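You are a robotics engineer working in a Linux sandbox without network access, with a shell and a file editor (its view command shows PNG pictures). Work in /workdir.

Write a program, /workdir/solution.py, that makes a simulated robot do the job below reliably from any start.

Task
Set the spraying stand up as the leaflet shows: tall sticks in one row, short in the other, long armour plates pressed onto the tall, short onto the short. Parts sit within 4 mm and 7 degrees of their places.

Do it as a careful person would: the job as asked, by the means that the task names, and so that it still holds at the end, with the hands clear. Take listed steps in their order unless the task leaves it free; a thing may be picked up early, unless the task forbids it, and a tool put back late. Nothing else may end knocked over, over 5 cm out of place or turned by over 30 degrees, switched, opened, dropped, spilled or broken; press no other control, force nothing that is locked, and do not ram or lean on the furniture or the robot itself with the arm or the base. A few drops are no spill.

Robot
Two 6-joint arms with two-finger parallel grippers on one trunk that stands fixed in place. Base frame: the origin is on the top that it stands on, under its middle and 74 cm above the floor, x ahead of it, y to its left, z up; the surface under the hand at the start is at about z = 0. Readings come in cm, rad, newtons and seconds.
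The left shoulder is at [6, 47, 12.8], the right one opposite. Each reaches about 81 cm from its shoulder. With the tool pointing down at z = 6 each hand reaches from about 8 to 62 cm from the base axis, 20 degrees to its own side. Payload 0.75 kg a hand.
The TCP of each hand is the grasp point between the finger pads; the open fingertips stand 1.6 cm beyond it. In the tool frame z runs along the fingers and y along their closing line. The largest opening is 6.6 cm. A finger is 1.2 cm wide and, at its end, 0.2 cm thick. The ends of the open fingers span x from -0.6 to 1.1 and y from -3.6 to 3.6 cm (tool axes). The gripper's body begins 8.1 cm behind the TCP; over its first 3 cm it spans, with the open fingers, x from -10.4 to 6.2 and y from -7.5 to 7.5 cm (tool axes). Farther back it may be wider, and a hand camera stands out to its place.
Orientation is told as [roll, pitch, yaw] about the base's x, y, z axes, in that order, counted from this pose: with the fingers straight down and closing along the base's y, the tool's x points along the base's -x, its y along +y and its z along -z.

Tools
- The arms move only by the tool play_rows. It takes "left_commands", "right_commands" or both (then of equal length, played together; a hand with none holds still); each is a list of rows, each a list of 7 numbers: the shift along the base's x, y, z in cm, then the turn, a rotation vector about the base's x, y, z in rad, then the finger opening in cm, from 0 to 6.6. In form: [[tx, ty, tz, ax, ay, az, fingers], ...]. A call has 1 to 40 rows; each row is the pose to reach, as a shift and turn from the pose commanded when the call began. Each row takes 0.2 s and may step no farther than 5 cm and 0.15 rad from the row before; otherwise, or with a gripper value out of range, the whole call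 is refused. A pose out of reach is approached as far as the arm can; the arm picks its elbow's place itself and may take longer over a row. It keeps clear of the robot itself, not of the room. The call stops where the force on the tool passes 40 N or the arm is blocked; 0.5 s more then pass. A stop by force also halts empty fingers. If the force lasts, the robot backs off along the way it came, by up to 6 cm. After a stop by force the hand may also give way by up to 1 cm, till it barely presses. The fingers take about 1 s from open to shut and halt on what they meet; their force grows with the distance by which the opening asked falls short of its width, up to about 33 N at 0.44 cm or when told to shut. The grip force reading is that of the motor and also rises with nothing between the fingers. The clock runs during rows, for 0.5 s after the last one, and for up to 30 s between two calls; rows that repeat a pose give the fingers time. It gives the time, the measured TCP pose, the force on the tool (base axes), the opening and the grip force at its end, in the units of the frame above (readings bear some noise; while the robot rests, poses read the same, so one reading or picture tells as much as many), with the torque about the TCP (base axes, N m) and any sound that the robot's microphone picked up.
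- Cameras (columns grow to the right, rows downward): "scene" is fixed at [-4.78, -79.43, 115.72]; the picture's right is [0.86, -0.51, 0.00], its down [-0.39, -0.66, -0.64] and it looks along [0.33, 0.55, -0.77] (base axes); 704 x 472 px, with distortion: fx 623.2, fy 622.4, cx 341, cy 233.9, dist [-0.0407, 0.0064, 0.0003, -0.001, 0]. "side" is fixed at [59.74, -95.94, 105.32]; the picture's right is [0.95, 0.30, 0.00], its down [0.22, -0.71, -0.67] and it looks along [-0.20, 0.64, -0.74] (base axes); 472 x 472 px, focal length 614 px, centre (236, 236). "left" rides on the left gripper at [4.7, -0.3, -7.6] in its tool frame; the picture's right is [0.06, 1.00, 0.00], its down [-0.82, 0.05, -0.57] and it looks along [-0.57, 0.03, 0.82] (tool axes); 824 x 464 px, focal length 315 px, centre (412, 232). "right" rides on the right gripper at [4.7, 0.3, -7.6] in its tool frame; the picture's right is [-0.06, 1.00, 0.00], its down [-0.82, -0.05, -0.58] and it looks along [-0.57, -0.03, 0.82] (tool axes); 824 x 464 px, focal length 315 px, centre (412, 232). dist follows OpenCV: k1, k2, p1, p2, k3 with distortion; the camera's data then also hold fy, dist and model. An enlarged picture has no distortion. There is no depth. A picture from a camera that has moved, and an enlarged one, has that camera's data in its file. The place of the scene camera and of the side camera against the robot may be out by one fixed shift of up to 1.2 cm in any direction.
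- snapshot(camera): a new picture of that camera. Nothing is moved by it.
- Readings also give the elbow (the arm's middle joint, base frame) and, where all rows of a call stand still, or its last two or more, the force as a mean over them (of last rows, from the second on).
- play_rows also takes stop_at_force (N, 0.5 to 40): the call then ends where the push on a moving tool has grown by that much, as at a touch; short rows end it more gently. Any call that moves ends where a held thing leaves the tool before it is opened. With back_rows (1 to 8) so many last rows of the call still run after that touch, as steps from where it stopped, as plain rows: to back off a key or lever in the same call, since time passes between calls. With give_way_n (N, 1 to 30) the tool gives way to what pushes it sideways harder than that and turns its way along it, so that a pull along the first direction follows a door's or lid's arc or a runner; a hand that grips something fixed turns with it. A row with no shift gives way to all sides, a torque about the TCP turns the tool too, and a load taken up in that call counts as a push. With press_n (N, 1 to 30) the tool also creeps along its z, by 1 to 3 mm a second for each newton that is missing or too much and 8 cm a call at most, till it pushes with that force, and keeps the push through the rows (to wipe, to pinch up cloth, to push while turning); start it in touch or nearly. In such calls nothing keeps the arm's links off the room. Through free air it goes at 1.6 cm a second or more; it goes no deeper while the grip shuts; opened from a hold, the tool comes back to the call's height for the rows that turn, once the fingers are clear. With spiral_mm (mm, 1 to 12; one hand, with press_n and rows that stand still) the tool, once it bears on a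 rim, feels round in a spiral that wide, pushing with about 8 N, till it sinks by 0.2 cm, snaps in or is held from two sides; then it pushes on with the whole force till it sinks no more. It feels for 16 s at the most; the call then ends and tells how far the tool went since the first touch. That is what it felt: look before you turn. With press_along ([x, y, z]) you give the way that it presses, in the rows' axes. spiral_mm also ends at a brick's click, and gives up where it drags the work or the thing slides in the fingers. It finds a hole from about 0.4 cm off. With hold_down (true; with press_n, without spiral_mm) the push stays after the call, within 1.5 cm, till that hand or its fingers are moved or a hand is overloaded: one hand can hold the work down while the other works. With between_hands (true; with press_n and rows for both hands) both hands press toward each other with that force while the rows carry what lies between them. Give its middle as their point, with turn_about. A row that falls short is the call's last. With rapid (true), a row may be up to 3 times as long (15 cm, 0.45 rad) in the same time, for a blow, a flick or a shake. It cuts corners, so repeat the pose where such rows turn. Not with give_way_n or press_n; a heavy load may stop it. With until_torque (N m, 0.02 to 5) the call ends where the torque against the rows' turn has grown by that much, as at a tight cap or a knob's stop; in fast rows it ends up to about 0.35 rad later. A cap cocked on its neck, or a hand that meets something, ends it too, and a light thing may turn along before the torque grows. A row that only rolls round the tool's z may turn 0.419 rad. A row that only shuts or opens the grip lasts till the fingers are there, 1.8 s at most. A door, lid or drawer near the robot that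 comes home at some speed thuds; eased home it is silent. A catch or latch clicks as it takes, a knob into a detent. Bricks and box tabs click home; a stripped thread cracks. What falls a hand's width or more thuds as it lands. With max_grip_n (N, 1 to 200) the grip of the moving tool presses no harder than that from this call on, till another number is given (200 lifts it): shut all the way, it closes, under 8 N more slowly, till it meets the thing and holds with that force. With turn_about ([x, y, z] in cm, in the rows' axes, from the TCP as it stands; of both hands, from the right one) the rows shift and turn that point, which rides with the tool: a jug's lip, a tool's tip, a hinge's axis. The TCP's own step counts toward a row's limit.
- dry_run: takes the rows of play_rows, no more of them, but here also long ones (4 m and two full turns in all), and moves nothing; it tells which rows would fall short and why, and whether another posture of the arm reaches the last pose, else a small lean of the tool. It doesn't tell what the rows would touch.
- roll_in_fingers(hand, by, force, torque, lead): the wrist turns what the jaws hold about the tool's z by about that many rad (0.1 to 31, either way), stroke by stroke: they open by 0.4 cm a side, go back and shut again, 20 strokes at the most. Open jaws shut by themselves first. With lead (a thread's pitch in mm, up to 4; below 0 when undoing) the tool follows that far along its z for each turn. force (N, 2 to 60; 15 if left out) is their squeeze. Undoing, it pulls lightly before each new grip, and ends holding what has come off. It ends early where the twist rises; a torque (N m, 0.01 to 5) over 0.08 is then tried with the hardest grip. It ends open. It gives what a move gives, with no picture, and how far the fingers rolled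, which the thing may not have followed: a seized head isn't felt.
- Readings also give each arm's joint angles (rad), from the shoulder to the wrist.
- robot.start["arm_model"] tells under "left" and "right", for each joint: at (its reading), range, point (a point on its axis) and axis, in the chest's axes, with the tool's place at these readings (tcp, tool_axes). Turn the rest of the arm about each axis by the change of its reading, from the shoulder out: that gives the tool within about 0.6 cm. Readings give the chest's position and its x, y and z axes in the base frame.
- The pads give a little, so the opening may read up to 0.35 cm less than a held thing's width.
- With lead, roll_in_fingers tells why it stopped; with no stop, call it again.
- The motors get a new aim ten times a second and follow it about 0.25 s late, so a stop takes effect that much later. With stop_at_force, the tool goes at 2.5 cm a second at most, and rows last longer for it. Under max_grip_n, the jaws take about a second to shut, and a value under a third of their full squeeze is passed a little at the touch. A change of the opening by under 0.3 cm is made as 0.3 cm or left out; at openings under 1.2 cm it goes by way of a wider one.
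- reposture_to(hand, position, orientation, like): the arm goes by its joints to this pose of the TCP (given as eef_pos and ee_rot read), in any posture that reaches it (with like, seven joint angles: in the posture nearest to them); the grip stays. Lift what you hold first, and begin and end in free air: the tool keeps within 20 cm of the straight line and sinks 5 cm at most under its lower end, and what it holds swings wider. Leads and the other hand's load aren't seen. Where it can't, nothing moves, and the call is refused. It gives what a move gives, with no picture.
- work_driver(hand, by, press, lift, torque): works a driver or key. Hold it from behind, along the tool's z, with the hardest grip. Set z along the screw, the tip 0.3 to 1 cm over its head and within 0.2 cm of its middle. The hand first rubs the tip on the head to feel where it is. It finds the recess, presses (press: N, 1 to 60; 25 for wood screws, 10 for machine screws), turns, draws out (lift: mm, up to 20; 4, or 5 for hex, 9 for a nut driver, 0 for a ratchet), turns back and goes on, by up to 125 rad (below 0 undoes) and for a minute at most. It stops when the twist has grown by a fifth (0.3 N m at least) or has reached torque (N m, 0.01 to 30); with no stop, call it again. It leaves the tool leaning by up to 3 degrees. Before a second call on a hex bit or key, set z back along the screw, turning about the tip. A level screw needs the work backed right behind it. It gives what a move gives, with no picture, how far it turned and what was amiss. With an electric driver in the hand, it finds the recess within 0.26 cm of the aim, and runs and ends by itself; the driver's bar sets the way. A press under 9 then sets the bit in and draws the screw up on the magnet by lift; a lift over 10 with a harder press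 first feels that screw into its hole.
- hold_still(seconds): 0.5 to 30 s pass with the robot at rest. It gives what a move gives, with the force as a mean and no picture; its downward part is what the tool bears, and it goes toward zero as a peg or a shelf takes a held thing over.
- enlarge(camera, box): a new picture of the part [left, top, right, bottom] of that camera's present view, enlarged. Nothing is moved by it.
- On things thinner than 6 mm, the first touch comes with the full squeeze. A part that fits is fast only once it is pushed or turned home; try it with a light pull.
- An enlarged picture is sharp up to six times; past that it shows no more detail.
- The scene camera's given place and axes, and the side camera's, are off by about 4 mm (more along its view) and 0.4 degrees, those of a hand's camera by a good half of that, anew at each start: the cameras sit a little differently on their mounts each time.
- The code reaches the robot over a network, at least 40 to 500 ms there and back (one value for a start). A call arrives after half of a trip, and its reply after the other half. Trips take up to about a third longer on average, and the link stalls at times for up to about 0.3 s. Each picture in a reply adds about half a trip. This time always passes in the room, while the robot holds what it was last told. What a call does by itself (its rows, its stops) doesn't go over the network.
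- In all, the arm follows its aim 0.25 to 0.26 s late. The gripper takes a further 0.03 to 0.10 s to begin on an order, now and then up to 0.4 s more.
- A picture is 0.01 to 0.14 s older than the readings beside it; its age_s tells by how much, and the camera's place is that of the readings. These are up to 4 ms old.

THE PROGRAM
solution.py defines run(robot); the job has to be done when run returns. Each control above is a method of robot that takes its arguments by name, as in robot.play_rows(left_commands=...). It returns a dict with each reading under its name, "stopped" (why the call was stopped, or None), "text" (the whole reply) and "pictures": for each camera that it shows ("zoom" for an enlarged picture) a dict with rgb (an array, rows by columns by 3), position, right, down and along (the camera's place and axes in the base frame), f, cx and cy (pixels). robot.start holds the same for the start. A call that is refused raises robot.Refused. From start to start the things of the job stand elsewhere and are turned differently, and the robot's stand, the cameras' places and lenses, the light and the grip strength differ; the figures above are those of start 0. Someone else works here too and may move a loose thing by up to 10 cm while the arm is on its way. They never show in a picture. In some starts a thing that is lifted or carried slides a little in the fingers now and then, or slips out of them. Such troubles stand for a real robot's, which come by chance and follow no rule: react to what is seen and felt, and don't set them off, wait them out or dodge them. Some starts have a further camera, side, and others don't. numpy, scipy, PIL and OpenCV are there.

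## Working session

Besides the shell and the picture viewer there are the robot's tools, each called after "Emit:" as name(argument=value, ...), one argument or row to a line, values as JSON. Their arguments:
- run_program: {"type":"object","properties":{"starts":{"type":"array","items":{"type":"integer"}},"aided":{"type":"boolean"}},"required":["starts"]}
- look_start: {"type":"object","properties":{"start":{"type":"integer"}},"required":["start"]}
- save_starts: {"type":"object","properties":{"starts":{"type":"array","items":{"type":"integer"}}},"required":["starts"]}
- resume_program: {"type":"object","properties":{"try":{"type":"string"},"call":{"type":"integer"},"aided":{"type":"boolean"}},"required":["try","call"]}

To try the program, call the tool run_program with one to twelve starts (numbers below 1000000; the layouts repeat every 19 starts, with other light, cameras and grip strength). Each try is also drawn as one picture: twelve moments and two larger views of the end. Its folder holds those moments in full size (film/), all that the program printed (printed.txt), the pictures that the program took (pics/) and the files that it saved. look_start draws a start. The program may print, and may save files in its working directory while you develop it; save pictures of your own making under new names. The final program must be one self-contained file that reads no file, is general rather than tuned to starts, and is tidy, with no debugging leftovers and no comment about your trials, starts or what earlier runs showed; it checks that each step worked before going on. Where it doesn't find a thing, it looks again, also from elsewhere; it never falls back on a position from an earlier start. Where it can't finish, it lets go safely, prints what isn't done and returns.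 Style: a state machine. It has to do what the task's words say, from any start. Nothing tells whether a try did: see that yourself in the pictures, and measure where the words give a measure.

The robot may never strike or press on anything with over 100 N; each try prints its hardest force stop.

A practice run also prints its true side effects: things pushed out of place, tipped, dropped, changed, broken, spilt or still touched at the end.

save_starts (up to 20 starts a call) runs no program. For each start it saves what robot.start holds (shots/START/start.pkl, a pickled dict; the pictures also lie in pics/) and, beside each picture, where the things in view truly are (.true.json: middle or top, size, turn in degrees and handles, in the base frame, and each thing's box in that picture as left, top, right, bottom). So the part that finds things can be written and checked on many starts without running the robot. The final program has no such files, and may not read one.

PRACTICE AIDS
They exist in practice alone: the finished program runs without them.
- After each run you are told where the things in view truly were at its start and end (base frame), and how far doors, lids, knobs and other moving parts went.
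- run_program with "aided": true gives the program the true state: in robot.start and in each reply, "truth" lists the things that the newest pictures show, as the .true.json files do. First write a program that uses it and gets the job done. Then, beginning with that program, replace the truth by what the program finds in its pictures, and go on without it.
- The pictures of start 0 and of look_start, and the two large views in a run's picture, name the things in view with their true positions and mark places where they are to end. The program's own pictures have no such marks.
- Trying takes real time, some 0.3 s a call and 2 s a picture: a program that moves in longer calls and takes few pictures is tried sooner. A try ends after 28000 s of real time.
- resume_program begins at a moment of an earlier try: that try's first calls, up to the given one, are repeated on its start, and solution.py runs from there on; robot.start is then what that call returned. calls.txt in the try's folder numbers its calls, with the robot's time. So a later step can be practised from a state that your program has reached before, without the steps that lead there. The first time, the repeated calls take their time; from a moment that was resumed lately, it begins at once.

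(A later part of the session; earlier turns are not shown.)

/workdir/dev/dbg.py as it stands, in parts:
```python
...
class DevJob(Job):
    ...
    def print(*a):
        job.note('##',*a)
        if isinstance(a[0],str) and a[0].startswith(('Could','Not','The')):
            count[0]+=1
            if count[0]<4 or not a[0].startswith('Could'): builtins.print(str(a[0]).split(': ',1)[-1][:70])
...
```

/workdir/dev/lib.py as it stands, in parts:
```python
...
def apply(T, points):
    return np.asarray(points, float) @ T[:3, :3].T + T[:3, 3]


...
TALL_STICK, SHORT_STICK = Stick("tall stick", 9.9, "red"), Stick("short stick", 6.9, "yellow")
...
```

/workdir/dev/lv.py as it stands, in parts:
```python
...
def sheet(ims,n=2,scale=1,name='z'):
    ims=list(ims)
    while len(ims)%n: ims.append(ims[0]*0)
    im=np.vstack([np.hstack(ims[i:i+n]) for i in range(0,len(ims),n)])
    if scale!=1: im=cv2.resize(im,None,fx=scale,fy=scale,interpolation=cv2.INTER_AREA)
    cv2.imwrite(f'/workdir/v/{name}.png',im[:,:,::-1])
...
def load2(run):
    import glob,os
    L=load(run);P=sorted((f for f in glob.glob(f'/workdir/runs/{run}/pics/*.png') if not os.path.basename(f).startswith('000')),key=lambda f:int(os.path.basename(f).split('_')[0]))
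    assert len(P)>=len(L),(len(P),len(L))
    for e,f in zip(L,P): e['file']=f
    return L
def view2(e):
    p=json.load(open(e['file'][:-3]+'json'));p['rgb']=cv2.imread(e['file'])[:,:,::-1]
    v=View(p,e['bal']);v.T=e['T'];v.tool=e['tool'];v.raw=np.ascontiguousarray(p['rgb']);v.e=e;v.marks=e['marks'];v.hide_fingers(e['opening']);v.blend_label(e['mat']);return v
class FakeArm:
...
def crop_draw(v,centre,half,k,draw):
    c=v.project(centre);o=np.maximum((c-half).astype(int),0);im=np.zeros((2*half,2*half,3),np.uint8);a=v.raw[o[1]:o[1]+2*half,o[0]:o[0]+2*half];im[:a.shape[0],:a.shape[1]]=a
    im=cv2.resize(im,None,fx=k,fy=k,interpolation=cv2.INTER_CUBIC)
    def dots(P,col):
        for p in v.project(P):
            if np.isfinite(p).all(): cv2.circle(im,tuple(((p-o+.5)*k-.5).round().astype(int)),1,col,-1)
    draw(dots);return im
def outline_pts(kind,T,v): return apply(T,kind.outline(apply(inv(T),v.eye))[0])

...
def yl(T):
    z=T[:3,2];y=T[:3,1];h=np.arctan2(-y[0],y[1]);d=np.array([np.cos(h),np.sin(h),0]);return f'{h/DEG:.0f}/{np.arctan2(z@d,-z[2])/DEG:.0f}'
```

Emit:
run_program(
  starts=[0,1,2,3,5,6,7,9,11,13,15,16],
  aided=true,
)

```text
start 0: the program ran to its end; ended at 462 s after 220 calls; force stops 0; side effects: none; picture: runs/046_start0/film.png
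truly, at the start (base frame, cm): tall painting stick middle [44.0, 9.0, 6.1], turned -90.0 degrees; tall painting stick middle [44.0, 14.0, 6.1], turned -90.0 degrees; tall painting stick middle [44.0, 19.0, 6.1], turned -90.0 degrees; tall painting stick middle [44.0, 24.0, 6.1], turned -90.0 degrees; short painting stick middle [44.0, -29.0, 4.6], turned -90.0 degrees; short painting stick middle [44.0, -34.0, 4.6], turned -90.0 degrees; short painting stick middle [44.0, -39.0, 4.6], turned -90.0 degrees; short painting stick middle [44.0, -44.0, 4.6], turned -90.0 degrees; long bent armour plate middle [35.1, 4.6, 1.5], turned -14.0 degrees; long bent armour plate middle [48.5, 31.5, 1.0], turned -19.0 degrees; long bent armour plate middle [15.6, -7.0, 0.7], turned -141.0 degrees; long bent armour plate middle [25.6, 23.4, 1.5], turned 119.0 degrees; short bent armour plate middle [38.7, -24.5, 1.5], turned 83.0 degrees; short bent armour plate middle [46.2, -48.2, 1.5], turned 133.0 degrees; short bent armour plate middle [23.2, -6.7, 1.5], turned 99.0 degrees; short bent armour plate middle [27.6, -32.7, 1.5], turned 81.0 degrees
truly, at the end (base frame, cm): tall painting stick middle [44.2, -18.0, 6.5], turned -93.0 degrees; tall painting stick middle [44.2, -7.2, 6.5], turned -165.0 degrees; tall painting stick middle [44.2, -12.7, 6.5], turned -131.0 degrees; tall painting stick middle [44.2, -1.8, 6.5], turned -120.0 degrees; short painting stick middle [44.0, -29.0, 4.6], turned -90.0 degrees; short painting stick middle [44.0, -34.0, 4.6], turned -90.0 degrees; short painting stick middle [44.0, -39.0, 4.6], turned -90.0 degrees; short painting stick middle [44.0, -44.0, 4.6], turned -90.0 degrees; long bent armour plate middle [35.1, 4.6, 1.5],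 turned -14.0 degrees; long bent armour plate middle [48.5, 31.5, 1.0], turned -19.0 degrees; long bent armour plate middle [15.6, -7.0, 0.7], turned -141.0 degrees; long bent armour plate middle [25.6, 23.4, 1.5], turned 119.0 degrees; short bent armour plate middle [38.7, -24.5, 1.5], turned 83.0 degrees; short bent armour plate middle [46.2, -48.2, 1.5], turned 133.0 degrees; short bent armour plate middle [23.2, -6.7, 1.5], turned 99.0 degrees; short bent armour plate middle [27.6, -32.7, 1.5], turned 81.0 degrees
the right arm was stopped: stopped in row 17 (right hand): the held th
long plate 1, long plate 2, long plate 3, long plate 4, short stick 1,
real 753 cpu 93 troubles 1

start 1: the program ran to its end; ended at 413 s after 180 calls; force stops 0; side effects: none; picture: runs/046_start1/film.png
truly, at the start (base frame, cm): tall painting stick middle [44.0, 14.0, 6.1], turned -90.0 degrees; tall painting stick middle [44.0, 19.0, 6.1], turned -90.0 degrees; tall painting stick middle [44.0, 24.0, 6.1], turned -90.0 degrees; tall painting stick middle [44.0, 29.0, 6.1], turned -90.0 degrees; short painting stick middle [44.0, -24.0, 4.6], turned -90.0 degrees; short painting stick middle [44.0, -29.0, 4.6], turned -90.0 degrees; short painting stick middle [44.0, -34.0, 4.6], turned -90.0 degrees; short painting stick middle [44.0, -39.0, 4.6], turned -90.0 degrees; long bent armour plate middle [39.4, 10.6, 1.5], turned -24.0 degrees; long bent armour plate middle [36.6, 22.6, 1.5], turned -140.0 degrees; long bent armour plate middle [19.0, -15.4, 1.1], turned -20.0 degrees; long bent armour plate middle [29.9, 9.1, 1.5], turned 1.0 degrees; short bent armour plate middle [40.9, -22.0, 1.5], turned 89.0 degrees; short bent armour plate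 middle [30.9, -42.6, 1.5], turned -150.0 degrees; short bent armour plate middle [23.4, -22.9, 1.5], turned -75.0 degrees; short bent armour plate middle [23.0, -36.0, 1.5], turned 29.0 degrees
truly, at the end (base frame, cm): tall painting stick middle [44.1, -13.1, 6.5], turned -107.0 degrees; tall painting stick middle [44.2, 3.1, 6.5], turned -75.0 degrees; tall painting stick middle [44.2, -7.7, 6.5], turned -150.0 degrees; tall painting stick middle [44.2, -2.3, 6.5], turned -130.0 degrees; short painting stick middle [44.0, -24.0, 4.6], turned -90.0 degrees; short painting stick middle [44.0, -29.0, 4.6], turned -90.0 degrees; short painting stick middle [44.0, -34.0, 4.6], turned -90.0 degrees; short painting stick middle [44.0, -39.0, 4.6], turned -90.0 degrees; long bent armour plate middle [39.4, 10.6, 1.5], turned -25.0 degrees; long bent armour plate middle [36.6, 22.6, 1.5], turned -140.0 degrees; long bent armour plate middle [19.0, -15.4, 1.1], turned -20.0 degrees; long bent armour plate middle [29.9, 9.1, 1.5], turned 1.0 degrees; short bent armour plate middle [40.9, -22.0, 1.5], turned 89.0 degrees; short bent armour plate middle [30.9, -42.6, 1.5], turned -150.0 degrees; short bent armour plate middle [23.4, -22.9, 1.5], turned -75.0 degrees; short bent armour plate middle [23.0, -36.0, 1.5], turned 29.0 degrees
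long plate 1, long plate 2, long plate 3, long plate 4, short stick 1,
real 720 cpu 101 troubles 0

start 2: the program ran to its end; ended at 429 s after 202 calls; force stops 0; side effects: none; picture: runs/046_start2/film.png
truly, at the start (base frame, cm): tall painting stick middle [44.0, 14.0, 6.1], turned -90.0 degrees; tall painting stick middle [44.0, 19.0, 6.1], turned -90.0 degrees; tall painting stick middle [44.0, 24.0, 6.1], turned -90.0 degrees; tall painting stick middle [44.0, 29.0, 6.1], turned -90.0 degrees; short painting stick middle [44.0, -24.0, 4.6], turned -90.0 degrees; short painting stick middle [44.0, -29.0, 4.6], turned -90.0 degrees; short painting stick middle [44.0, -34.0, 4.6], turned -90.0 degrees; short painting stick middle [44.0, -39.0, 4.6], turned -90.0 degrees; long bent armour plate middle [31.5, 5.7, 1.5], turned -90.0 degrees; long bent armour plate middle [42.5, 36.6, 1.0], turned 13.0 degrees; long bent armour plate middle [25.2, 26.9, 1.5], turned -85.0 degrees; long bent armour plate middle [21.2, 9.3, 1.5], turned 76.0 degrees; short bent armour plate middle [46.3, -19.3, 1.5], turned -40.0 degrees; short bent armour plate middle [51.9, -45.4, 0.7], turned 114.0 degrees; short bent armour plate middle [24.2, -7.6, 1.5], turned -27.0 degrees; short bent armour plate middle [17.2, -32.3, 0.7], turned -89.0 degrees
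truly, at the end (base frame, cm): tall painting stick middle [44.2, 3.1, 6.5], turned -90.0 degrees; tall painting stick middle [44.2, -13.1, 6.5], turned 175.0 degrees; tall painting stick middle [44.2, -7.7, 6.5], turned -88.0 degrees; tall painting stick middle [44.2, -2.3, 6.5], turned -131.0 degrees; short painting stick middle [44.0, -24.0, 4.6], turned -90.0 degrees; short painting stick middle [44.0, -29.0, 4.6], turned -90.0 degrees; short painting stick middle [44.0, -34.0, 4.6], turned -90.0 degrees; short painting stick middle [44.0, -39.0, 4.6], turned -90.0 degrees; long bent armour plate middle [31.5, 5.7, 1.5], turned -90.0 degrees; long bent armour plate middle [42.5, 36.8, 0.7], turned 12.0 degrees; long bent armour plate middle [25.2, 26.9, 1.5], turned -85.0 degrees; long bent armour plate middle [21.2, 9.3, 1.5], turned 76.0 degrees; short bent armour plate middle [46.3, -19.3, 1.5], turned -40.0 degrees; short bent armour plate middle [51.9, -45.4, 0.7], turned 114.0 degrees; short bent armour plate middle [24.2, -7.6, 1.5], turned -27.0 degrees; short bent armour plate middle [17.2, -32.3, 0.7], turned -89.0 degrees
long plate 1, long plate 2, long plate 3, long plate 4, short stick 1,
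real 736 cpu 89 troubles 0

start 3: the program ran to its end; ended at 519 s after 227 calls; force stops 0; side effects: none; picture: runs/046_start3/film.png
truly, at the start (base frame, cm): tall painting stick middle [44.0, 19.0, 6.1], turned -90.0 degrees; tall painting stick middle [44.0, 24.0, 6.1], turned -90.0 degrees; tall painting stick middle [44.0, 29.0, 6.1], turned -90.0 degrees; tall painting stick middle [44.0, 34.0, 6.1], turned -90.0 degrees; short painting stick middle [44.0, -19.0, 4.6], turned -90.0 degrees; short painting stick middle [44.0, -24.0, 4.6], turned -90.0 degrees; short painting stick middle [44.0, -29.0, 4.6], turned -90.0 degrees; short painting stick middle [44.0, -34.0, 4.6], turned -90.0 degrees; long bent armour plate middle [48.3, 16.0, 1.5], turned 71.0 degrees; long bent armour plate middle [31.6, 37.7, 1.5], turned 63.0 degrees; long bent armour plate middle [22.7, 22.3, 1.5], turned 138.0 degrees; long bent armour plate middle [27.0, 1.4, 1.5], turned 35.0 degrees; short bent armour plate middle [44.5, -14.8, 1.5], turned -143.0 degrees; short bent armour plate middle [51.5, -30.3, 1.0], turned -89.0 degrees; short bent armour plate middle [26.1, 8.8, 1.5], turned 76.0 degrees; short bent armour plate middle [24.0, -25.1, 1.5], turned -17.0 degrees
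truly, at the end (base frame, cm): tall painting stick middle [44.2, -2.7, 6.5], turned -62.0 degrees; tall painting stick middle [44.2, 8.1, 6.5], turned -71.0 degrees; tall painting stick middle [44.2, 2.7, 6.5], turned -131.0 degrees; tall painting stick middle [44.1, -8.1, 6.5], turned 164.0 degrees; short painting stick middle [44.0, -19.0, 4.6], turned -90.0 degrees; short painting stick middle [44.0, -24.0, 4.6], turned -90.0 degrees; short painting stick middle [44.0, -29.0, 4.6], turned -90.0 degrees; short painting stick middle [44.0, -34.0, 4.6], turned -90.0 degrees; long bent armour plate middle [48.3, 16.0, 1.5], turned 71.0 degrees; long bent armour plate middle [31.6, 37.7, 1.5], turned 63.0 degrees; long bent armour plate middle [22.7, 22.3, 1.5], turned 138.0 degrees; long bent armour plate middle [27.0, 1.4, 1.5], turned 35.0 degrees; short bent armour plate middle [30.4, -10.1, 1.5], turned -121.0 degrees; short bent armour plate middle [51.5, -30.3, 1.0], turned -90.0 degrees; short bent armour plate middle [26.1, 8.8, 1.5], turned 76.0 degrees; short bent armour plate middle [24.0, -25.1, 1.5], turned -17.0 degrees
long plate 1, long plate 2, long plate 3, long plate 4, short stick 1,
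real 843 cpu 103 troubles 0

start 5: the program ran to its end; ended at 412 s after 192 calls; force stops 0; side effects: none; picture: runs/046_start5/film.png
truly, at the start (base frame, cm): tall painting stick middle [39.0, 19.0, 6.1], turned -90.0 degrees; tall painting stick middle [39.0, 24.0, 6.1], turned -90.0 degrees; tall painting stick middle [39.0, 29.0, 6.1], turned -90.0 degrees; tall painting stick middle [39.0, 34.0, 6.1], turned -90.0 degrees; short painting stick middle [39.0, -19.0, 4.6], turned -90.0 degrees; short painting stick middle [39.0, -24.0, 4.6], turned -90.0 degrees; short painting stick middle [39.0, -29.0, 4.6], turned -90.0 degrees; short painting stick middle [39.0, -34.0, 4.6], turned -90.0 degrees; long bent armour plate middle [47.0, 17.8, 0.9], turned 73.0 degrees; long bent armour plate middle [47.1, 38.3, 0.9], turned 110.0 degrees; long bent armour plate middle [21.8, 37.2, 1.5], turned 17.0 degrees; long bent armour plate middle [24.9, 0.0, 1.5], turned -59.0 degrees; short bent armour plate middle [26.9, -16.5, 1.5], turned -110.0 degrees; short bent armour plate middle [43.9, -39.0, 1.5], turned 174.0 degrees; short bent armour plate middle [18.0, 5.7, 1.5], turned -161.0 degrees; short bent armour plate middle [21.7, -29.6, 1.5], turned -146.0 degrees
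truly, at the end (base frame, cm): tall painting stick middle [39.2, -8.1, 6.5], turned 59.0 degrees; tall painting stick middle [39.2, 2.7, 6.5], turned -91.0 degrees; tall painting stick middle [39.2, 8.1, 6.5], turned -61.0 degrees; tall painting stick middle [39.2, -2.7, 6.5], turned -108.0 degrees; short painting stick middle [39.0, -19.0, 4.6], turned -90.0 degrees; short painting stick middle [39.0, -24.0, 4.6], turned -90.0 degrees; short painting stick middle [39.0, -29.0, 4.6], turned -90.0 degrees; short painting stick middle [39.0, -34.0, 4.6], turned -90.0 degrees; long bent armour plate middle [47.0, 17.8, 0.9], turned 73.0 degrees; long bent armour plate middle [47.1, 38.3, 0.9], turned 110.0 degrees; long bent armour plate middle [21.8, 37.2, 1.5], turned 17.0 degrees; long bent armour plate middle [24.9, 0.0, 1.5], turned -59.0 degrees; short bent armour plate middle [26.9, -16.5, 1.5], turned -110.0 degrees; short bent armour plate middle [43.9, -39.0, 1.5], turned 174.0 degrees; short bent armour plate middle [18.0, 5.7, 1.5], turned -161.0 degrees; short bent armour plate middle [21.7, -29.6, 1.5], turned -146.0 degrees
the fingers do not get down to the tall stick
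long plate 1, long plate 2, long plate 3, long plate 4, short stick 1,
real 730 cpu 115 troubles 1

start 6: the program ran to its end; ended at 422 s after 184 calls; force stops 0; side effects: none; picture: runs/046_start6/film.png
truly, at the start (base frame, cm): tall painting stick middle [39.0, 19.0, 6.1], turned -90.0 degrees; tall painting stick middle [39.0, 24.0, 6.1], turned -90.0 degrees; tall painting stick middle [39.0, 29.0, 6.1], turned -90.0 degrees; tall painting stick middle [39.0, 34.0, 6.1], turned -90.0 degrees; short painting stick middle [39.0, -19.0, 4.6], turned -90.0 degrees; short painting stick middle [39.0, -24.0, 4.6], turned -90.0 degrees; short painting stick middle [39.0, -29.0, 4.6], turned -90.0 degrees; short painting stick middle [39.0, -34.0, 4.6], turned -90.0 degrees; long bent armour plate middle [26.3, -9.1, 1.5], turned 150.0 degrees; long bent armour plate middle [26.6, 39.2, 1.5], turned -12.0 degrees; long bent armour plate middle [22.6, 7.8, 1.5], turned -118.0 degrees; long bent armour plate middle [16.7, 16.4, 1.5], turned -46.0 degrees; short bent armour plate middle [26.5, -1.2, 1.5], turned 69.0 degrees; short bent armour plate middle [26.3, -34.2, 1.5], turned 84.0 degrees; short bent armour plate middle [23.0, -20.1, 1.5], turned -138.0 degrees; short bent armour plate middle [14.2, -23.9, 0.7], turned 74.0 degrees
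truly, at the end (base frame, cm): tall painting stick middle [39.2, -8.1, 6.5], turned 29.0 degrees; tall painting stick middle [39.2, 8.1, 6.5], turned -75.0 degrees; tall painting stick middle [39.2, -2.7, 6.5], turned -76.0 degrees; tall painting stick middle [39.2, 2.7, 6.5], turned -104.0 degrees; short painting stick middle [39.0, -19.0, 4.6], turned -90.0 degrees; short painting stick middle [39.0, -24.0, 4.6], turned -90.0 degrees; short painting stick middle [39.0, -29.0, 4.6], turned -90.0 degrees; short painting stick middle [39.0, -34.0, 4.6], turned -90.0 degrees; long bent armour plate middle [26.3, -9.1, 1.5], turned 150.0 degrees; long bent armour plate middle [26.6, 39.2, 1.5], turned -12.0 degrees; long bent armour plate middle [22.6, 7.8, 1.5], turned -118.0 degrees; long bent armour plate middle [16.7, 16.4, 1.5], turned -46.0 degrees; short bent armour plate middle [26.5, -1.2, 1.5], turned 69.0 degrees; short bent armour plate middle [26.3, -34.2, 1.5], turned 84.0 degrees; short bent armour plate middle [23.0, -20.1, 1.5], turned -138.0 degrees; short bent armour plate middle [14.2, -23.9, 0.7], turned 74.0 degrees
the fingers do not get down to the tall stick
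long plate 1, long plate 2, long plate 3, long plate 4, short stick 1,
real 698 cpu 96 troubles 1

start 7: the program ran to its end; ended at 606 s after 235 calls; force stops 0; side effects: none; picture: runs/046_start7/film.png
truly, at the start (base frame, cm): tall painting stick middle [44.0, 19.0, 6.1], turned -90.0 degrees; tall painting stick middle [44.0, 24.0, 6.1], turned -90.0 degrees; tall painting stick middle [44.0, 29.0, 6.1], turned -90.0 degrees; tall painting stick middle [44.0, 34.0, 6.1], turned -90.0 degrees; short painting stick middle [44.0, -19.0, 4.6], turned -90.0 degrees; short painting stick middle [44.0, -24.0, 4.6], turned -90.0 degrees; short painting stick middle [44.0, -29.0, 4.6], turned -90.0 degrees; short painting stick middle [44.0, -34.0, 4.6], turned -90.0 degrees; long bent armour plate middle [38.9, 16.5, 1.5], turned 111.0 degrees; long bent armour plate middle [52.7, 27.8, 0.9], turned -116.0 degrees; long bent armour plate middle [28.1, -9.2, 1.5], turned -151.0 degrees; long bent armour plate middle [21.8, 16.7, 1.5], turned 123.0 degrees; short bent armour plate middle [31.7, -0.6, 1.5], turned -16.0 degrees; short bent armour plate middle [42.8, -40.7, 1.2], turned -117.0 degrees; short bent armour plate middle [24.9, -1.0, 1.5], turned -122.0 degrees; short bent armour plate middle [30.0, -23.4, 1.5], turned -44.0 degrees
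truly, at the end (base frame, cm): tall painting stick middle [44.2, -8.1, 6.5], turned -119.0 degrees; tall painting stick middle [44.2, 8.1, 6.5], turned -60.0 degrees; tall painting stick middle [44.2, -2.7, 6.5], turned -133.0 degrees; tall painting stick middle [44.2, 2.7, 6.5], turned -119.0 degrees; short painting stick middle [44.0, -19.0, 4.6], turned -90.0 degrees; short painting stick middle [44.0, -24.0, 4.6], turned -90.0 degrees; short painting stick middle [44.0, -29.0, 4.6], turned -90.0 degrees; short painting stick middle [44.0, -34.0, 4.6], turned -90.0 degrees; long bent armour plate middle [38.9, 16.5, 1.5], turned 111.0 degrees; long bent armour plate middle [52.7, 27.8, 0.9], turned -116.0 degrees; long bent armour plate middle [28.1, -9.2, 1.5], turned -151.0 degrees; long bent armour plate middle [21.8, 16.7, 1.5], turned 123.0 degrees; short bent armour plate middle [31.7, -0.6, 1.5], turned -16.0 degrees; short bent armour plate middle [42.8, -40.8, 1.2], turned -117.0 degrees; short bent armour plate middle [23.6, -3.7, 1.5], turned -123.0 degrees; short bent armour plate middle [30.0, -23.4, 1.5], turned -44.0 degrees
the fingers do not get down behind the tall stick
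long plate 1, long plate 2, long plate 3, long plate 4, short stick 1,
real 926 cpu 151 troubles 1

start 9: the program ran to its end; ended at 487 s after 297 calls; force stops 0; side effects: none; picture: runs/046_start9/film.png
truly, at the start (base frame, cm): tall painting stick middle [39.0, 19.0, 6.1], turned -90.0 degrees; tall painting stick middle [39.0, 24.0, 6.1], turned -90.0 degrees; tall painting stick middle [39.0, 29.0, 6.1], turned -90.0 degrees; tall painting stick middle [39.0, 34.0, 6.1], turned -90.0 degrees; short painting stick middle [39.0, -19.0, 4.6], turned -90.0 degrees; short painting stick middle [39.0, -24.0, 4.6], turned -90.0 degrees; short painting stick middle [39.0, -29.0, 4.6], turned -90.0 degrees; short painting stick middle [39.0, -34.0, 4.6], turned -90.0 degrees; long bent armour plate middle [35.1, 18.8, 1.5], turned -111.0 degrees; long bent armour plate middle [30.2, 31.9, 1.5], turned 99.0 degrees; long bent armour plate middle [23.8, -8.5, 1.5], turned -18.0 degrees; long bent armour plate middle [23.3, 4.7, 1.5], turned 25.0 degrees; short bent armour plate middle [47.0, -1.7, 0.9], turned -51.0 degrees; short bent armour plate middle [44.2, -41.5, 0.7], turned 7.0 degrees; short bent armour plate middle [21.5, -21.3, 1.5], turned -46.0 degrees; short bent armour plate middle [13.7, -30.7, 0.9], turned 88.0 degrees
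truly, at the end (base frame, cm): tall painting stick middle [39.0, 19.0, 6.1], turned -90.0 degrees; tall painting stick middle [39.0, 24.0, 6.1], turned -90.0 degrees; tall painting stick middle [39.0, 29.0, 6.1], turned -90.0 degrees; tall painting stick middle [19.3, 12.5, 1.4], turned 90.0 degrees; short painting stick middle [39.0, -19.0, 4.6], turned -90.0 degrees; short painting stick middle [39.0, -24.0, 4.6], turned -90.0 degrees; short painting stick middle [39.0, -29.0, 4.6], turned -90.0 degrees; short painting stick middle [39.0, -34.0, 4.6], turned -90.0 degrees; long bent armour plate middle [35.1, 18.8, 1.5], turned -111.0 degrees; long bent armour plate middle [30.2, 31.9, 1.5], turned 99.0 degrees; long bent armour plate middle [23.8, -8.5, 1.5], turned -18.0 degrees; long bent armour plate middle [23.3, 4.7, 1.5], turned 25.0 degrees; short bent armour plate middle [47.0, -1.7, 0.9], turned -51.0 degrees; short bent armour plate middle [44.2, -41.5, 0.7], turned 7.0 degrees; short bent armour plate middle [21.5, -21.3, 1.5], turned -46.0 degrees; short bent armour plate middle [13.7, -30.7, 0.9], turned 88.0 degrees
the tall stick does not show in the fingers
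the tall stick does not show in the fingers
the tall stick does not show in the fingers
no gutter
tall stick 1, tall stick 2, tall stick 3, tall stick 4, long plate 1, 
real 783 cpu 115 troubles 14

start 11: the program ran to its end; ended at 445 s after 214 calls; force stops 0; side effects: none; picture: runs/046_start11/film.png
truly, at the start (base frame, cm): tall painting stick middle [44.0, 19.0, 6.1], turned -90.0 degrees; tall painting stick middle [44.0, 24.0, 6.1], turned -90.0 degrees; tall painting stick middle [44.0, 29.0, 6.1], turned -90.0 degrees; tall painting stick middle [44.0, 34.0, 6.1], turned -90.0 degrees; short painting stick middle [44.0, -19.0, 4.6], turned -90.0 degrees; short painting stick middle [44.0, -24.0, 4.6], turned -90.0 degrees; short painting stick middle [44.0, -29.0, 4.6], turned -90.0 degrees; short painting stick middle [44.0, -34.0, 4.6], turned -90.0 degrees; long bent armour plate middle [38.9, 16.7, 1.5], turned 84.0 degrees; long bent armour plate middle [51.8, 37.8, 1.2], turned 149.0 degrees; long bent armour plate middle [19.1, -1.1, 1.2], turned -6.0 degrees; long bent armour plate middle [23.1, 23.8, 1.5], turned -173.0 degrees; short bent armour plate middle [43.6, -14.0, 1.5], turned 171.0 degrees; short bent armour plate middle [43.7, -38.4, 1.5], turned -47.0 degrees; short bent armour plate middle [19.2, -7.3, 0.9], turned 74.0 degrees; short bent armour plate middle [24.3, -31.3, 1.5], turned -177.0 degrees
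truly, at the end (base frame, cm): tall painting stick middle [44.2, -8.1, 6.5], turned -169.0 degrees; tall painting stick middle [44.2, -2.7, 6.5], turned -134.0 degrees; tall painting stick middle [44.2, 2.7, 6.5], turned -120.0 degrees; tall painting stick middle [44.2, 8.1, 6.5], turned -90.0 degrees; short painting stick middle [44.0, -19.0, 4.6], turned -90.0 degrees; short painting stick middle [44.0, -24.0, 4.6], turned -90.0 degrees; short painting stick middle [44.0, -29.0, 4.6], turned -90.0 degrees; short painting stick middle [44.0, -34.0, 4.6], turned -90.0 degrees; long bent armour plate middle [38.9, 16.7, 1.5], turned 84.0 degrees; long bent armour plate middle [51.8, 37.8, 1.2], turned 149.0 degrees; long bent armour plate middle [19.1, -1.1, 1.1], turned -6.0 degrees; long bent armour plate middle [23.1, 23.8, 1.5], turned -173.0 degrees; short bent armour plate middle [43.6, -14.0, 1.5], turned 171.0 degrees; short bent armour plate middle [43.7, -38.4, 1.5], turned -47.0 degrees; short bent armour plate middle [19.2, -7.3, 0.9], turned 74.0 degrees; short bent armour plate middle [24.3, -31.3, 1.5], turned -177.0 degrees
the tall stick does not come over its place
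long plate 1, long plate 2, long plate 3, long plate 4, short stick 1,
real 790 cpu 110 troubles 1

start 13: the program ran to its end; ended at 343 s after 171 calls; force stops 0; side effects: none; picture: runs/046_start13/film.png
truly, at the start (base frame, cm): tall painting stick middle [39.0, 19.0, 6.1], turned -90.0 degrees; tall painting stick middle [39.0, 24.0, 6.1], turned -90.0 degrees; tall painting stick middle [39.0, 29.0, 6.1], turned -90.0 degrees; tall painting stick middle [39.0, 34.0, 6.1], turned -90.0 degrees; short painting stick middle [39.0, -19.0, 4.6], turned -90.0 degrees; short painting stick middle [39.0, -24.0, 4.6], turned -90.0 degrees; short painting stick middle [39.0, -29.0, 4.6], turned -90.0 degrees; short painting stick middle [39.0, -34.0, 4.6], turned -90.0 degrees; long bent armour plate middle [27.9, 10.2, 1.5], turned -90.0 degrees; long bent armour plate middle [28.8, 39.3, 1.5], turned 61.0 degrees; long bent armour plate middle [18.5, 19.4, 1.5], turned 11.0 degrees; long bent armour plate middle [19.4, 3.2, 1.5], turned 47.0 degrees; short bent armour plate middle [43.4, -14.7, 1.5], turned -16.0 degrees; short bent armour plate middle [37.0, -39.1, 1.5], turned -68.0 degrees; short bent armour plate middle [23.6, -7.4, 1.5], turned -124.0 degrees; short bent armour plate middle [15.9, -29.8, 1.5], turned 150.0 degrees
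truly, at the end (base frame, cm): tall painting stick middle [39.1, -8.2, 6.5], turned 89.0 degrees; tall painting stick middle [39.2, -2.8, 6.5], turned -76.0 degrees; tall painting stick middle [39.2, 2.6, 6.5], turned -120.0 degrees; tall painting stick middle [39.3, 8.0, 6.5], turned -91.0 degrees; short painting stick middle [39.0, -19.0, 4.6], turned -90.0 degrees; short painting stick middle [39.0, -24.0, 4.6], turned -90.0 degrees; short painting stick middle [39.0, -29.0, 4.6], turned -90.0 degrees; short painting stick middle [39.0, -34.0, 4.6], turned -90.0 degrees; long bent armour plate middle [27.9, 10.2, 1.5], turned -90.0 degrees; long bent armour plate middle [28.8, 39.3, 1.5], turned 61.0 degrees; long bent armour plate middle [18.5, 19.4, 1.5], turned 11.0 degrees; long bent armour plate middle [19.4, 3.2, 1.5], turned 47.0 degrees; short bent armour plate middle [43.4, -14.7, 1.5], turned -16.0 degrees; short bent armour plate middle [37.0, -39.1, 1.5], turned -68.0 degrees; short bent armour plate middle [23.6, -7.4, 1.5], turned -124.0 degrees; short bent armour plate middle [15.9, -29.8, 1.5], turned 150.0 degrees
long plate 1, long plate 2, long plate 3, long plate 4, short stick 1,
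real 629 cpu 72 troubles 0

start 15: the program ran to its end; ended at 879 s after 305 calls; force stops 0; side effects: none; picture: runs/046_start15/film.png
truly, at the start (base frame, cm): tall painting stick middle [44.0, 14.0, 6.1], turned -90.0 degrees; tall painting stick middle [44.0, 19.0, 6.1], turned -90.0 degrees; tall painting stick middle [44.0, 24.0, 6.1], turned -90.0 degrees; tall painting stick middle [44.0, 29.0, 6.1], turned -90.0 degrees; short painting stick middle [44.0, -24.0, 4.6], turned -90.0 degrees; short painting stick middle [44.0, -29.0, 4.6], turned -90.0 degrees; short painting stick middle [44.0, -34.0, 4.6], turned -90.0 degrees; short painting stick middle [44.0, -39.0, 4.6], turned -90.0 degrees; long bent armour plate middle [50.2, 14.8, 1.5], turned 157.0 degrees; long bent armour plate middle [48.8, 23.2, 1.5], turned 70.0 degrees; long bent armour plate middle [27.3, -16.2, 1.5], turned -99.0 degrees; long bent armour plate middle [14.9, 11.4, 0.7], turned 29.0 degrees; short bent armour plate middle [32.2, -19.4, 1.5], turned 68.0 degrees; short bent armour plate middle [40.8, -29.5, 1.5], turned -111.0 degrees; short bent armour plate middle [14.3, -4.5, 0.7], turned -17.0 degrees; short bent armour plate middle [17.1, -30.2, 0.7], turned 35.0 degrees
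truly, at the end (base frame, cm): tall painting stick middle [44.2, -13.1, 6.5], turned 117.0 degrees; tall painting stick middle [44.2, -7.7, 6.5], turned -89.0 degrees; tall painting stick middle [44.2, -2.3, 6.5], turned -131.0 degrees; tall painting stick middle [44.2, 3.1, 6.5], turned -91.0 degrees; short painting stick middle [44.0, -24.0, 4.6], turned -90.0 degrees; short painting stick middle [44.0, -29.0, 4.6], turned -90.0 degrees; short painting stick middle [44.0, -34.0, 4.6], turned -90.0 degrees; short painting stick middle [44.0, -39.0, 4.6], turned -90.0 degrees; long bent armour plate middle [50.2, 14.8, 1.5], turned 157.0 degrees; long bent armour plate middle [48.8, 23.2, 1.5], turned 70.0 degrees; long bent armour plate middle [27.3, -16.2, 1.5], turned -99.0 degrees; long bent armour plate middle [14.9, 11.4, 0.7], turned 29.0 degrees; short bent armour plate middle [32.2, -19.4, 1.5], turned 68.0 degrees; short bent armour plate middle [40.8, -29.5, 1.5], turned -111.0 degrees; short bent armour plate middle [14.3, -4.5, 0.7], turned -17.0 degrees; short bent armour plate middle [17.1, -30.2, 0.7], turned 35.0 degrees
the tall stick does not show where it was
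the tall stick does not show where it was
the tall stick does not show where it was
long plate 1, long plate 2, long plate 3, long plate 4, short stick 1,
real 1222 cpu 329 troubles 4

start 16: the program ran to its end; ended at 399 s after 191 calls; force stops 0; side effects: none; picture: runs/046_start16/film.png
truly, at the start (base frame, cm): tall painting stick middle [44.0, 14.0, 6.1], turned -90.0 degrees; tall painting stick middle [44.0, 19.0, 6.1], turned -90.0 degrees; tall painting stick middle [44.0, 24.0, 6.1], turned -90.0 degrees; tall painting stick middle [44.0, 29.0, 6.1], turned -90.0 degrees; short painting stick middle [44.0, -24.0, 4.6], turned -90.0 degrees; short painting stick middle [44.0, -29.0, 4.6], turned -90.0 degrees; short painting stick middle [44.0, -34.0, 4.6], turned -90.0 degrees; short painting stick middle [44.0, -39.0, 4.6], turned -90.0 degrees; long bent armour plate middle [31.2, -2.1, 1.5], turned 13.0 degrees; long bent armour plate middle [30.1, 32.7, 1.5], turned 161.0 degrees; long bent armour plate middle [18.1, -14.3, 0.7], turned 177.0 degrees; long bent armour plate middle [27.2, -7.0, 1.5], turned -142.0 degrees; short bent armour plate middle [32.6, -16.5, 1.5], turned 142.0 degrees; short bent armour plate middle [50.4, -42.9, 1.5], turned -17.0 degrees; short bent armour plate middle [21.1, -0.9, 1.5], turned -41.0 degrees; short bent armour plate middle [20.0, -34.3, 1.3], turned -54.0 degrees
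truly, at the end (base frame, cm): tall painting stick middle [44.2, -13.0, 6.5], turned -151.0 degrees; tall painting stick middle [44.2, -7.6, 6.5], turned -89.0 degrees; tall painting stick middle [44.2, -2.2, 6.5], turned -121.0 degrees; tall painting stick middle [44.2, 3.2, 6.5], turned -90.0 degrees; short painting stick middle [44.0, -24.0, 4.6], turned -90.0 degrees; short painting stick middle [44.0, -29.0, 4.6], turned -90.0 degrees; short painting stick middle [44.0, -34.0, 4.6], turned -90.0 degrees; short painting stick middle [44.0, -39.0, 4.6], turned -90.0 degrees; long bent armour plate middle [31.2, -2.1, 1.5], turned 13.0 degrees; long bent armour plate middle [30.1, 32.7, 1.5], turned 161.0 degrees; long bent armour plate middle [18.1, -14.3, 0.7], turned 177.0 degrees; long bent armour plate middle [27.2, -7.0, 1.5], turned -142.0 degrees; short bent armour plate middle [32.6, -16.5, 1.5], turned 142.0 degrees; short bent armour plate middle [50.4, -42.9, 1.5], turned -17.0 degrees; short bent armour plate middle [21.1, -0.9, 1.5], turned -41.0 degrees; short bent armour plate middle [20.0, -34.3, 1.3], turned -54.0 degrees
long plate 1, long plate 2, long plate 3, long plate 4, short stick 1,
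real 764 cpu 103 troubles 0
```

```bash
cd /workdir; for n in 0 1 2 3 5 6 7 11 13 15 16; do f=runs/046_start$n/trace.txt; echo "== $n"; sed -n '/NEEDED/,$p' $f | grep -E "##|SHOVE>|CHOOSE>APP" | grep -v "Not done" | sed 's/call [0-9-]* //; s/t None //; s/ w1.*cost/ cost/' | cut -c1-140 | head -14; done; echo; grep -E "##|CHOOSE>APP" runs/046_start9/trace.txt | cut -c1-170 | head -24
```

```text
== 0
## NEEDED [(array([15.7, -1.2,  0.6]), 90)]
SHOVE>CHOOSE look 50 cpu 12.4 
CHOOSE>APPROACH look 50 cpu 1.7 right tall stick [ 52.39 -14.96   0.6 ] z[ 0.2  -0.98  0.  ] cost 20.9 z[ 0.17  0.03 -0.98]
## Could not bring the part over its place: the right arm was stopped: stopped in row 17 (right hand): the held thing left the tool; the com
CHOOSE>APPROACH look 54 cpu 0.7 right tall stick [ 28.12 -14.1    1.41] z[0.01 1.   0.  ] cost 5.7 z[-0.01 -0.61 -0.79]
== 1
## NEEDED [(array([15.8, -6.5,  0.6]), 90)]
SHOVE>CHOOSE look 41 cpu 9.7 
CHOOSE>APPROACH look 41 cpu 2.0 right tall stick [52.21 -9.58  0.59] z[-0.01 -1.    0.  ] cost 12.4 z[ 0.09 -0.   -1.  ]
CHOOSE>APPROACH look 46 cpu 0.6 right tall stick [27.23 -9.2   1.4 ] z[-0.5   0.87  0.  ] cost 5.7 z[ 0.31 -0.53 -0.79]
== 2
## NEEDED [(array([16.94,  4.25,  0.6 ]), 90)]
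SHOVE>CHOOSE look 42 cpu 11.3 
CHOOSE>APPROACH look 42 cpu 2.1 left tall stick [51.93  0.67  0.6 ] z[0.01 1.   0.  ] cost 15.4 z[ 0.07 -0.5  -0.86]
CHOOSE>APPROACH look 43 cpu 1.8 left tall stick [51.91  0.65  0.56] z[ 0.01  1.   -0.  ] cost 29.9 z[ 0.07 -0.5  -0.86]
CHOOSE>APPROACH look 44 cpu 1.6 left tall stick [51.9   0.65  0.54] z[ 0.01  1.   -0.  ] cost 33.9 z[-0.   -0.5  -0.86]
CHOOSE>APPROACH look 49 cpu 1.0 right tall stick [29.34 15.63  1.4 ] z[ 0. -1. -0.] cost 5.8 z[-0.    0.62 -0.79]
== 3
## NEEDED [(array([16.68, -2.25,  0.6 ]), 90)]
CHOOSE>APPROACH look 47 cpu 5.9 right short plate [ 44.7  -14.3    1.43] z[-0.    0.01  1.  ] cost 14.4 z[-0.2  -0.17 -0.97]
CHOOSE>APPROACH look 52 cpu 4.7 right tall stick [52.3  -0.86  0.6 ] z[ 0.01  1.   -0.  ] cost 34.1 z[ 0.17  0.26 -0.95]
CHOOSE>APPROACH look 57 cpu 0.5 right tall stick [ 30.81 -19.22   1.4 ] z[-0.  1. -0.] cost 5.6 z[ 0.   -0.62 -0.79]
== 5
## NEEDED [(array([15.54,  6.84,  0.6 ]), 90)]
SHOVE>CHOOSE look 44 cpu 10.3 
CHOOSE>APPROACH look 44 cpu 3.2 left tall stick [49.66  6.62  0.6 ] z[0.01 1.   0.  ] cost 25.9 z[ 0.25 -0.18 -0.95]
CHOOSE>APPROACH look 45 cpu 2.3 left tall stick [49.66  6.62  0.6 ] z[ 0.01  1.   -0.  ] cost 28.3 z[ 0.09 -0.   -1.  ]
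CHOOSE>APPROACH look 51 cpu 0.8 left tall stick [23.39 12.49  1.41] z[-0.5  -0.87  0.  ] cost 5.7 z[ 0.31  0.53 -0.79]
== 6
## NEEDED [(array([15.96,  4.84,  0.6 ]), 90)]
SHOVE>CHOOSE look 40 cpu 13.3 
CHOOSE>APPROACH look 40 cpu 2.2 left tall stick [48.47  3.59  0.61] z[ 0.02  1.   -0.  ] cost 20.8 z[-0. -0. -1.]
## Could not close the fingers on the part: the fingers do not get down to the tall stick
CHOOSE>APPROACH look 43 cpu 2.1 left tall stick [48.47  3.59  0.61] z[ 0.02  1.   -0.  ] cost 23.7 z[ 0.09 -0.33 -0.94]
CHOOSE>APPROACH look 48 cpu 0.3 left tall stick [25.24 17.24  1.4 ] z[-0.51 -0.86  0.  ] cost 5.7 z[ 0.31  0.53 -0.79]
== 7
## NEEDED [(array([19.3,  2.5,  0.6]), 90)]
SHOVE>CHOOSE look 42 cpu 15.8 
## Could not push a lying stick to where the hand has room: the fingers do not get down behind the tall stick
SHOVE>RECOVER look 44 t 408.2 cpu 11.6 
SHOVE>CHOOSE look 48 cpu 10.2 
SHOVE>CHOOSE look 50 cpu 10.2 
CHOOSE>APPROACH look 50 cpu 1.8 left tall stick [52.03  4.96  0.6 ] z[0.03 1.   0.  ] cost 30.7 z[ 0.08 -0.33 -0.94]
CHOOSE>APPROACH look 55 cpu 0.6 left tall stick [26.42  8.12  1.4 ] z[-0.49 -0.87 -0.  ] cost 5.7 z[ 0.3   0.54 -0.79]
== 11
## NEEDED [(array([18.97,  2.97,  0.6 ]), 90)]
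SHOVE>CHOOSE look 47 cpu 13.7 
CHOOSE>APPROACH look 48 cpu 1.7 left tall stick [53.6   3.21  0.6 ] z[-0.12  0.99 -0.  ] cost 26.1 z[ 0.14 -0.49 -0.86]
CHOOSE>APPROACH look 53 cpu 0.8 left tall stick [26.69  7.46  1.4 ] z[-0.86 -0.5   0.  ] cost 5.8 z[ 0.53  0.31 -0.79]
== 13
## NEEDED [(array([16.8, -2.5,  0.6]), 90)]
CHOOSE>APPROACH look 40 cpu 6.1 right tall stick [47.35 -1.4   0.59] z[-0.03  1.    0.  ] cost 20.2 z[ 0.16  0.27 -0.95]
CHOOSE>APPROACH look 45 cpu 0.3 right tall stick [ 25.21 -16.7    1.4 ] z[ 0.  1. -0.] cost 5.6 z[-0.   -0.62 -0.79]
== 15
## NEEDED [(array([15.6,  4.9,  0.6]), 90)]
SHOVE>CHOOSE look 41 cpu 10.9 
SHOVE>CHOOSE look 43 cpu 13.5 
SHOVE>CHOOSE look 47 cpu 16.1 
SHOVE>CHOOSE look 50 cpu 14.3 
SHOVE>CHOOSE look 54 cpu 13.6 
SHOVE>CHOOSE look 57 cpu 14.0 
SHOVE>CHOOSE look 59 cpu 16.1 
## Could not push a lying stick to where the hand has room: the tall stick does not show where it was
SHOVE>RECOVER look 60 cpu 12.3 
## Could not push a lying stick to where the hand has room: the tall stick does not show where it was
SHOVE>RECOVER look 63 cpu 12.6 
SHOVE>CHOOSE look 69 cpu 13.3 
CHOOSE>APPROACH look 69 cpu 1.5 right tall stick [53.94  0.31  0.6 ] z[ 0.12  0.99 -0.  ] cost 35.0 z[ 0.13  0.31 -0.94]
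== 16
## NEEDED [(array([15.9, -4.7,  0.6]), 90)]
SHOVE>CHOOSE look 43 cpu 10.0 
CHOOSE>APPROACH look 43 cpu 1.6 right tall stick [52.81 -8.82  0.59] z[-0.01 -1.    0.  ] cost 12.2 z[ 0.26 -0.   -0.97]
CHOOSE>APPROACH look 48 cpu 0.9 right tall stick [27.46  5.51  1.4 ] z[-0.87 -0.5   0.  ] cost 5.9 z[ 0.53  0.31 -0.79]

## Could not line the part up just above its place: the tall stick does not show in the fingers
## Could not line the part up just above its place: the tall stick does not show in the fingers
## Could not put a stick into its hole: the tall stick does not show in the fingers
## Could not line the part up just above its place: the tall stick does not show in the fingers
## Could not put a stick into its hole: the tall stick does not show in the fingers
## Could not line the part up just above its place: the tall stick does not show in the fingers
## Could not line the part up just above its place: the tall stick does not show in the fingers
## Could not line the part up just above its place: the tall stick does not show in the fingers
## Could not put a stick into its hole: the tall stick does not show in the fingers
## Could not line the part up just above its place: the tall stick does not show in the fingers
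## Could not put a stick into its hole: the tall stick does not show in the fingers
## Could not line the part up just above its place: the tall stick does not show in the fingers
## Could not line the part up just above its place: the tall stick does not show in the fingers
## Could not line the part up just above its place: the tall stick does not show in the fingers
## Not done: tall stick 1, tall stick 2, tall stick 3, tall stick 4, long plate 1, long plate 2, long plate 3, long plate 4, short stick 1, short stick 2, short stick 3, 
```

```bash
cd /workdir && head -40 runs/046_start9/trace.txt | cut -c1-150; cd dev; python3 - <<'E'
from lv import *
L=load2('046_start9')
for i,e in enumerate(L[12:40],12):
    h=e['hold'];print(i,e['state'],e['file'].split('/')[-1],e['arm'][0],e['tool'][:3,3],yl(e['tool']),h and (h[1][:3,3],h[1][:3,2]),e['opening'])
E
```

```text
ORIENT>CHOOSE call 0-28 look 12 t None cpu 32.5 [0, 0, 0, 0]
APPROACH>GRIP call 28-31 look 13 t None cpu 1.2 
GRIP>CARRY call 31-40 look 14 t 110.5 cpu 0.2 
CARRY>ALIGN call 40-42 look 15 t 112.1 cpu 0.3 
## Could not line the part up just above its place: the tall stick does not show in the fingers
ALIGN>RECOVER call 42-46 look 17 t None cpu 2.5 
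RECOVER>CARRY call 46-49 look 17 t 122.8 cpu 0.0 
CARRY>ALIGN call 49-51 look 18 t 124.4 cpu 0.3 
## Could not line the part up just above its place: the tall stick does not show in the fingers
ALIGN>RECOVER call 51-55 look 20 t None cpu 2.2 
RECOVER>CARRY call 55-58 look 20 t 134.3 cpu 0.0 
CARRY>ALIGN call 58-60 look 21 t 136.0 cpu 0.3 
ALIGN>INSERT call 60-64 look 23 t None cpu 2.6 
## Could not put a stick into its hole: the tall stick does not show in the fingers
INSERT>RECOVER call 64-68 look 24 t None cpu 0.3 
RECOVER>CARRY call 68-73 look 24 t 152.8 cpu 0.0 
CARRY>ALIGN call 73-75 look 25 t 155.7 cpu 0.3 
ALIGN>INSERT call 75-82 look 28 t None cpu 3.2 
INSERT>RELEASE call 82-87 look 29 t 171.4 cpu 0.3 
RELEASE>CHECK call 87-89 look 29 t 174.6 cpu 0.0 
CHECK>CHOOSE call 89-90 look 30 t None cpu 0.9 
APPROACH>GRIP call 90-92 look 31 t None cpu 2.0 
GRIP>CARRY call 92-100 look 32 t 194.2 cpu 0.2 
CARRY>ALIGN call 100-102 look 33 t 195.8 cpu 0.3 
## Could not line the part up just above its place: the tall stick does not show in the fingers
ALIGN>RECOVER call 102-106 look 35 t None cpu 2.5 
RECOVER>CARRY call 106-109 look 35 t 206.7 cpu 0.0 
CARRY>ALIGN call 109-111 look 36 t 208.3 cpu 0.3 
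ALIGN>INSERT call 111-115 look 38 t None cpu 2.0 
## Could not put a stick into its hole: the tall stick does not show in the fingers
INSERT>RECOVER call 115-119 look 39 t None cpu 0.2 
RECOVER>CARRY call 119-125 look 39 t 226.3 cpu 0.0 
CARRY>ALIGN call 125-127 look 40 t 229.1 cpu 0.3 
ALIGN>INSERT call 127-135 look 43 t None cpu 3.5 
INSERT>RELEASE call 135-139 look 44 t 245.1 cpu 0.3 
RELEASE>CHECK call 139-141 look 44 t 248.3 cpu 0.0 
CHECK>CHOOSE call 141-142 look 45 t None cpu 1.5 
APPROACH>GRIP call 142-144 look 46 t None cpu 1.9 
GRIP>CARRY call 144-151 look 47 t 266.8 cpu 0.2 
CARRY>ALIGN call 151-153 look 48 t 268.5 cpu 0.3 
12 APPROACH 040_left.png l [42.97 38.13 11.5 ] 45/-45 None 2.7
13 GRIP 043_left.png l [41.25 36.57  9.78] 45/-45 None 2.7
14 CARRY 052_left.png l [40.5  35.51 11.68] 45/-45 (array([-0.82,  0.  ,  2.41]), array([ 0.71,  0.  , -0.7 ])) 1.04
15 ALIGN 055_left.png l [40.19 35.4  11.45] 45/-45 (array([-0.82,  0.  ,  2.41]), array([ 0.71,  0.  , -0.7 ])) 1.04
16 ALIGN 058_left.png l [40.21 35.47 10.19] 46/-45 (array([-0.82,  0.  ,  2.41]), array([ 0.71,  0.  , -0.7 ])) 1.04
17 CARRY 063_left.png l [40.33 35.56 11.68] 46/-44 (array([-0.82,  0.  ,  2.41]), array([ 0.71,  0.  , -0.7 ])) 1.04
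18 ALIGN 066_left.png l [40.38 35.55 11.55] 45/-45 (array([-0.82,  0.  ,  2.41]), array([ 0.71,  0.  , -0.7 ])) 1.04
19 ALIGN 069_left.png l [40.22 35.44 10.27] 45/-45 (array([-0.82,  0.  ,  2.41]), array([ 0.71,  0.  , -0.7 ])) 1.04
20 CARRY 074_left.png l [40.31 35.47 11.54] 46/-45 (array([-0.82,  0.  ,  2.41]), array([ 0.71,  0.  , -0.7 ])) 1.04
21 ALIGN 076_left.png l [40.3  35.49 11.57] 45/-45 (array([-0.82,  0.  ,  2.41]), array([ 0.71,  0.  , -0.7 ])) 1.04
22 ALIGN 080_left.png l [40.19 35.51 10.19] 45/-45 (array([-0.75, -0.04,  2.32]), array([ 0.7 ,  0.01, -0.72])) 1.04
23 INSERT 084_left.png l [40.18 35.5   8.84] 46/-45 (array([-0.65, -0.04,  2.21]), array([ 0.69,  0.01, -0.72])) 1.04
24 CARRY 091_left.png l [40.35 35.56 11.28] 45/-45 (array([-0.65, -0.04,  2.21]), array([ 0.69,  0.01, -0.72])) 1.04
25 ALIGN 093_left.png l [40.49 35.29 11.56] 30/-44 (array([-0.65, -0.04,  2.21]), array([ 0.69,  0.01, -0.72])) 1.04
26 ALIGN 098_left.png l [40.18 35.16  9.98] 30/-43 (array([-0.66, -0.04,  2.25]), array([ 0.7 ,  0.  , -0.72])) 1.04
27 ALIGN 101_left.png l [40.27 35.15  9.67] 31/-43 (array([-0.64, -0.03,  2.21]), array([ 0.69,  0.  , -0.73])) 1.04
28 INSERT 103_left.png l [40.25 35.16  8.85] 31/-43 (array([-0.59, -0.03,  2.19]), array([ 0.69,  0.  , -0.73])) 1.04
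29 CHECK 110_left.png l [43.5  36.82  8.92] 34/-42 None 2.65
30 APPROACH 112_left.png l [42.75 37.88 11.65] 45/-45 None 2.65
31 GRIP 114_left.png l [41.18 36.45  9.93] 45/-45 None 2.65
32 CARRY 122_left.png l [40.58 35.45 11.8 ] 45/-43 (array([-0.69,  0.  ,  2.46]), array([ 0.7 , -0.  , -0.71])) 1.04
33 ALIGN 124_left.png l [40.13 35.46 11.52] 45/-44 (array([-0.76, -0.02,  2.52]), array([ 0.7 , -0.  , -0.72])) 1.04
34 ALIGN 128_left.png l [40.3  35.39 10.26] 45/-44 (array([-0.76, -0.02,  2.52]), array([ 0.7 , -0.  , -0.72])) 1.04
35 CARRY 133_left.png l [40.36 35.43 11.89] 45/-44 (array([-0.76, -0.02,  2.52]), array([ 0.7 , -0.  , -0.72])) 1.04
36 ALIGN 135_left.png l [40.37 35.42 11.7 ] 45/-44 (array([-0.76, -0.02,  2.52]), array([ 0.7 , -0.  , -0.72])) 1.04
37 ALIGN 138_left.png l [40.09 35.42 10.39] 45/-44 (array([-0.76, -0.02,  2.52]), array([ 0.7 , -0.  , -0.72])) 1.04
38 INSERT 143_left.png l [40.22 35.5   8.91] 46/-44 (array([-0.67, -0.02,  2.36]), array([ 0.69, -0.  , -0.72])) 1.04
39 CARRY 150_left.png l [40.28 35.49 11.48] 46/-44 (array([-0.67, -0.02,  2.36]), array([ 0.69, -0.  , -0.72])) 1.04
```

```bash
cd /workdir/dev && python3 - <<'E'
from lv import *
L=load2('046_start9');ims=[]
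for i in (14,16,19,22,23,28):
    e=L[i];v=view2(e);T=e['tool']@e['hold'][1];k=TALL_STICK
    def d(dots): dots(outline_pts(k,T,v),(0,255,0))
    im=crop_draw(v,apply(T,[0,0,0.]),110,2,d);cv2.putText(im,str(i),(5,20),0,0.7,(255,255,0),2);ims.append(im)
    t=[t for t in e['truth'] if 'tall' in t['name']];print(i,T[:3,3],[(x['centre'],x['tilt']) for x in t if abs(x['centre'][1]-T[1,3])<2])
sheet(ims,3)
E
```

```text
14 [39.71 34.73  9.39] [([39.2, 34.1, 9.2], 0)]
16 [39.43 34.66  7.9 ] [([38.9, 34.0, 7.8], 1)]
19 [39.43 34.62  8.  ] [([38.9, 34.0, 7.9], 1)]
22 [39.45 34.69  8.02] [([38.9, 34.1, 7.8], 1)]
23 [39.45 34.68  6.81] [([38.9, 34.1, 6.4], 1)]
28 [39.35 34.58  6.85] [([38.8, 34.0, 6.4], 2)]
```

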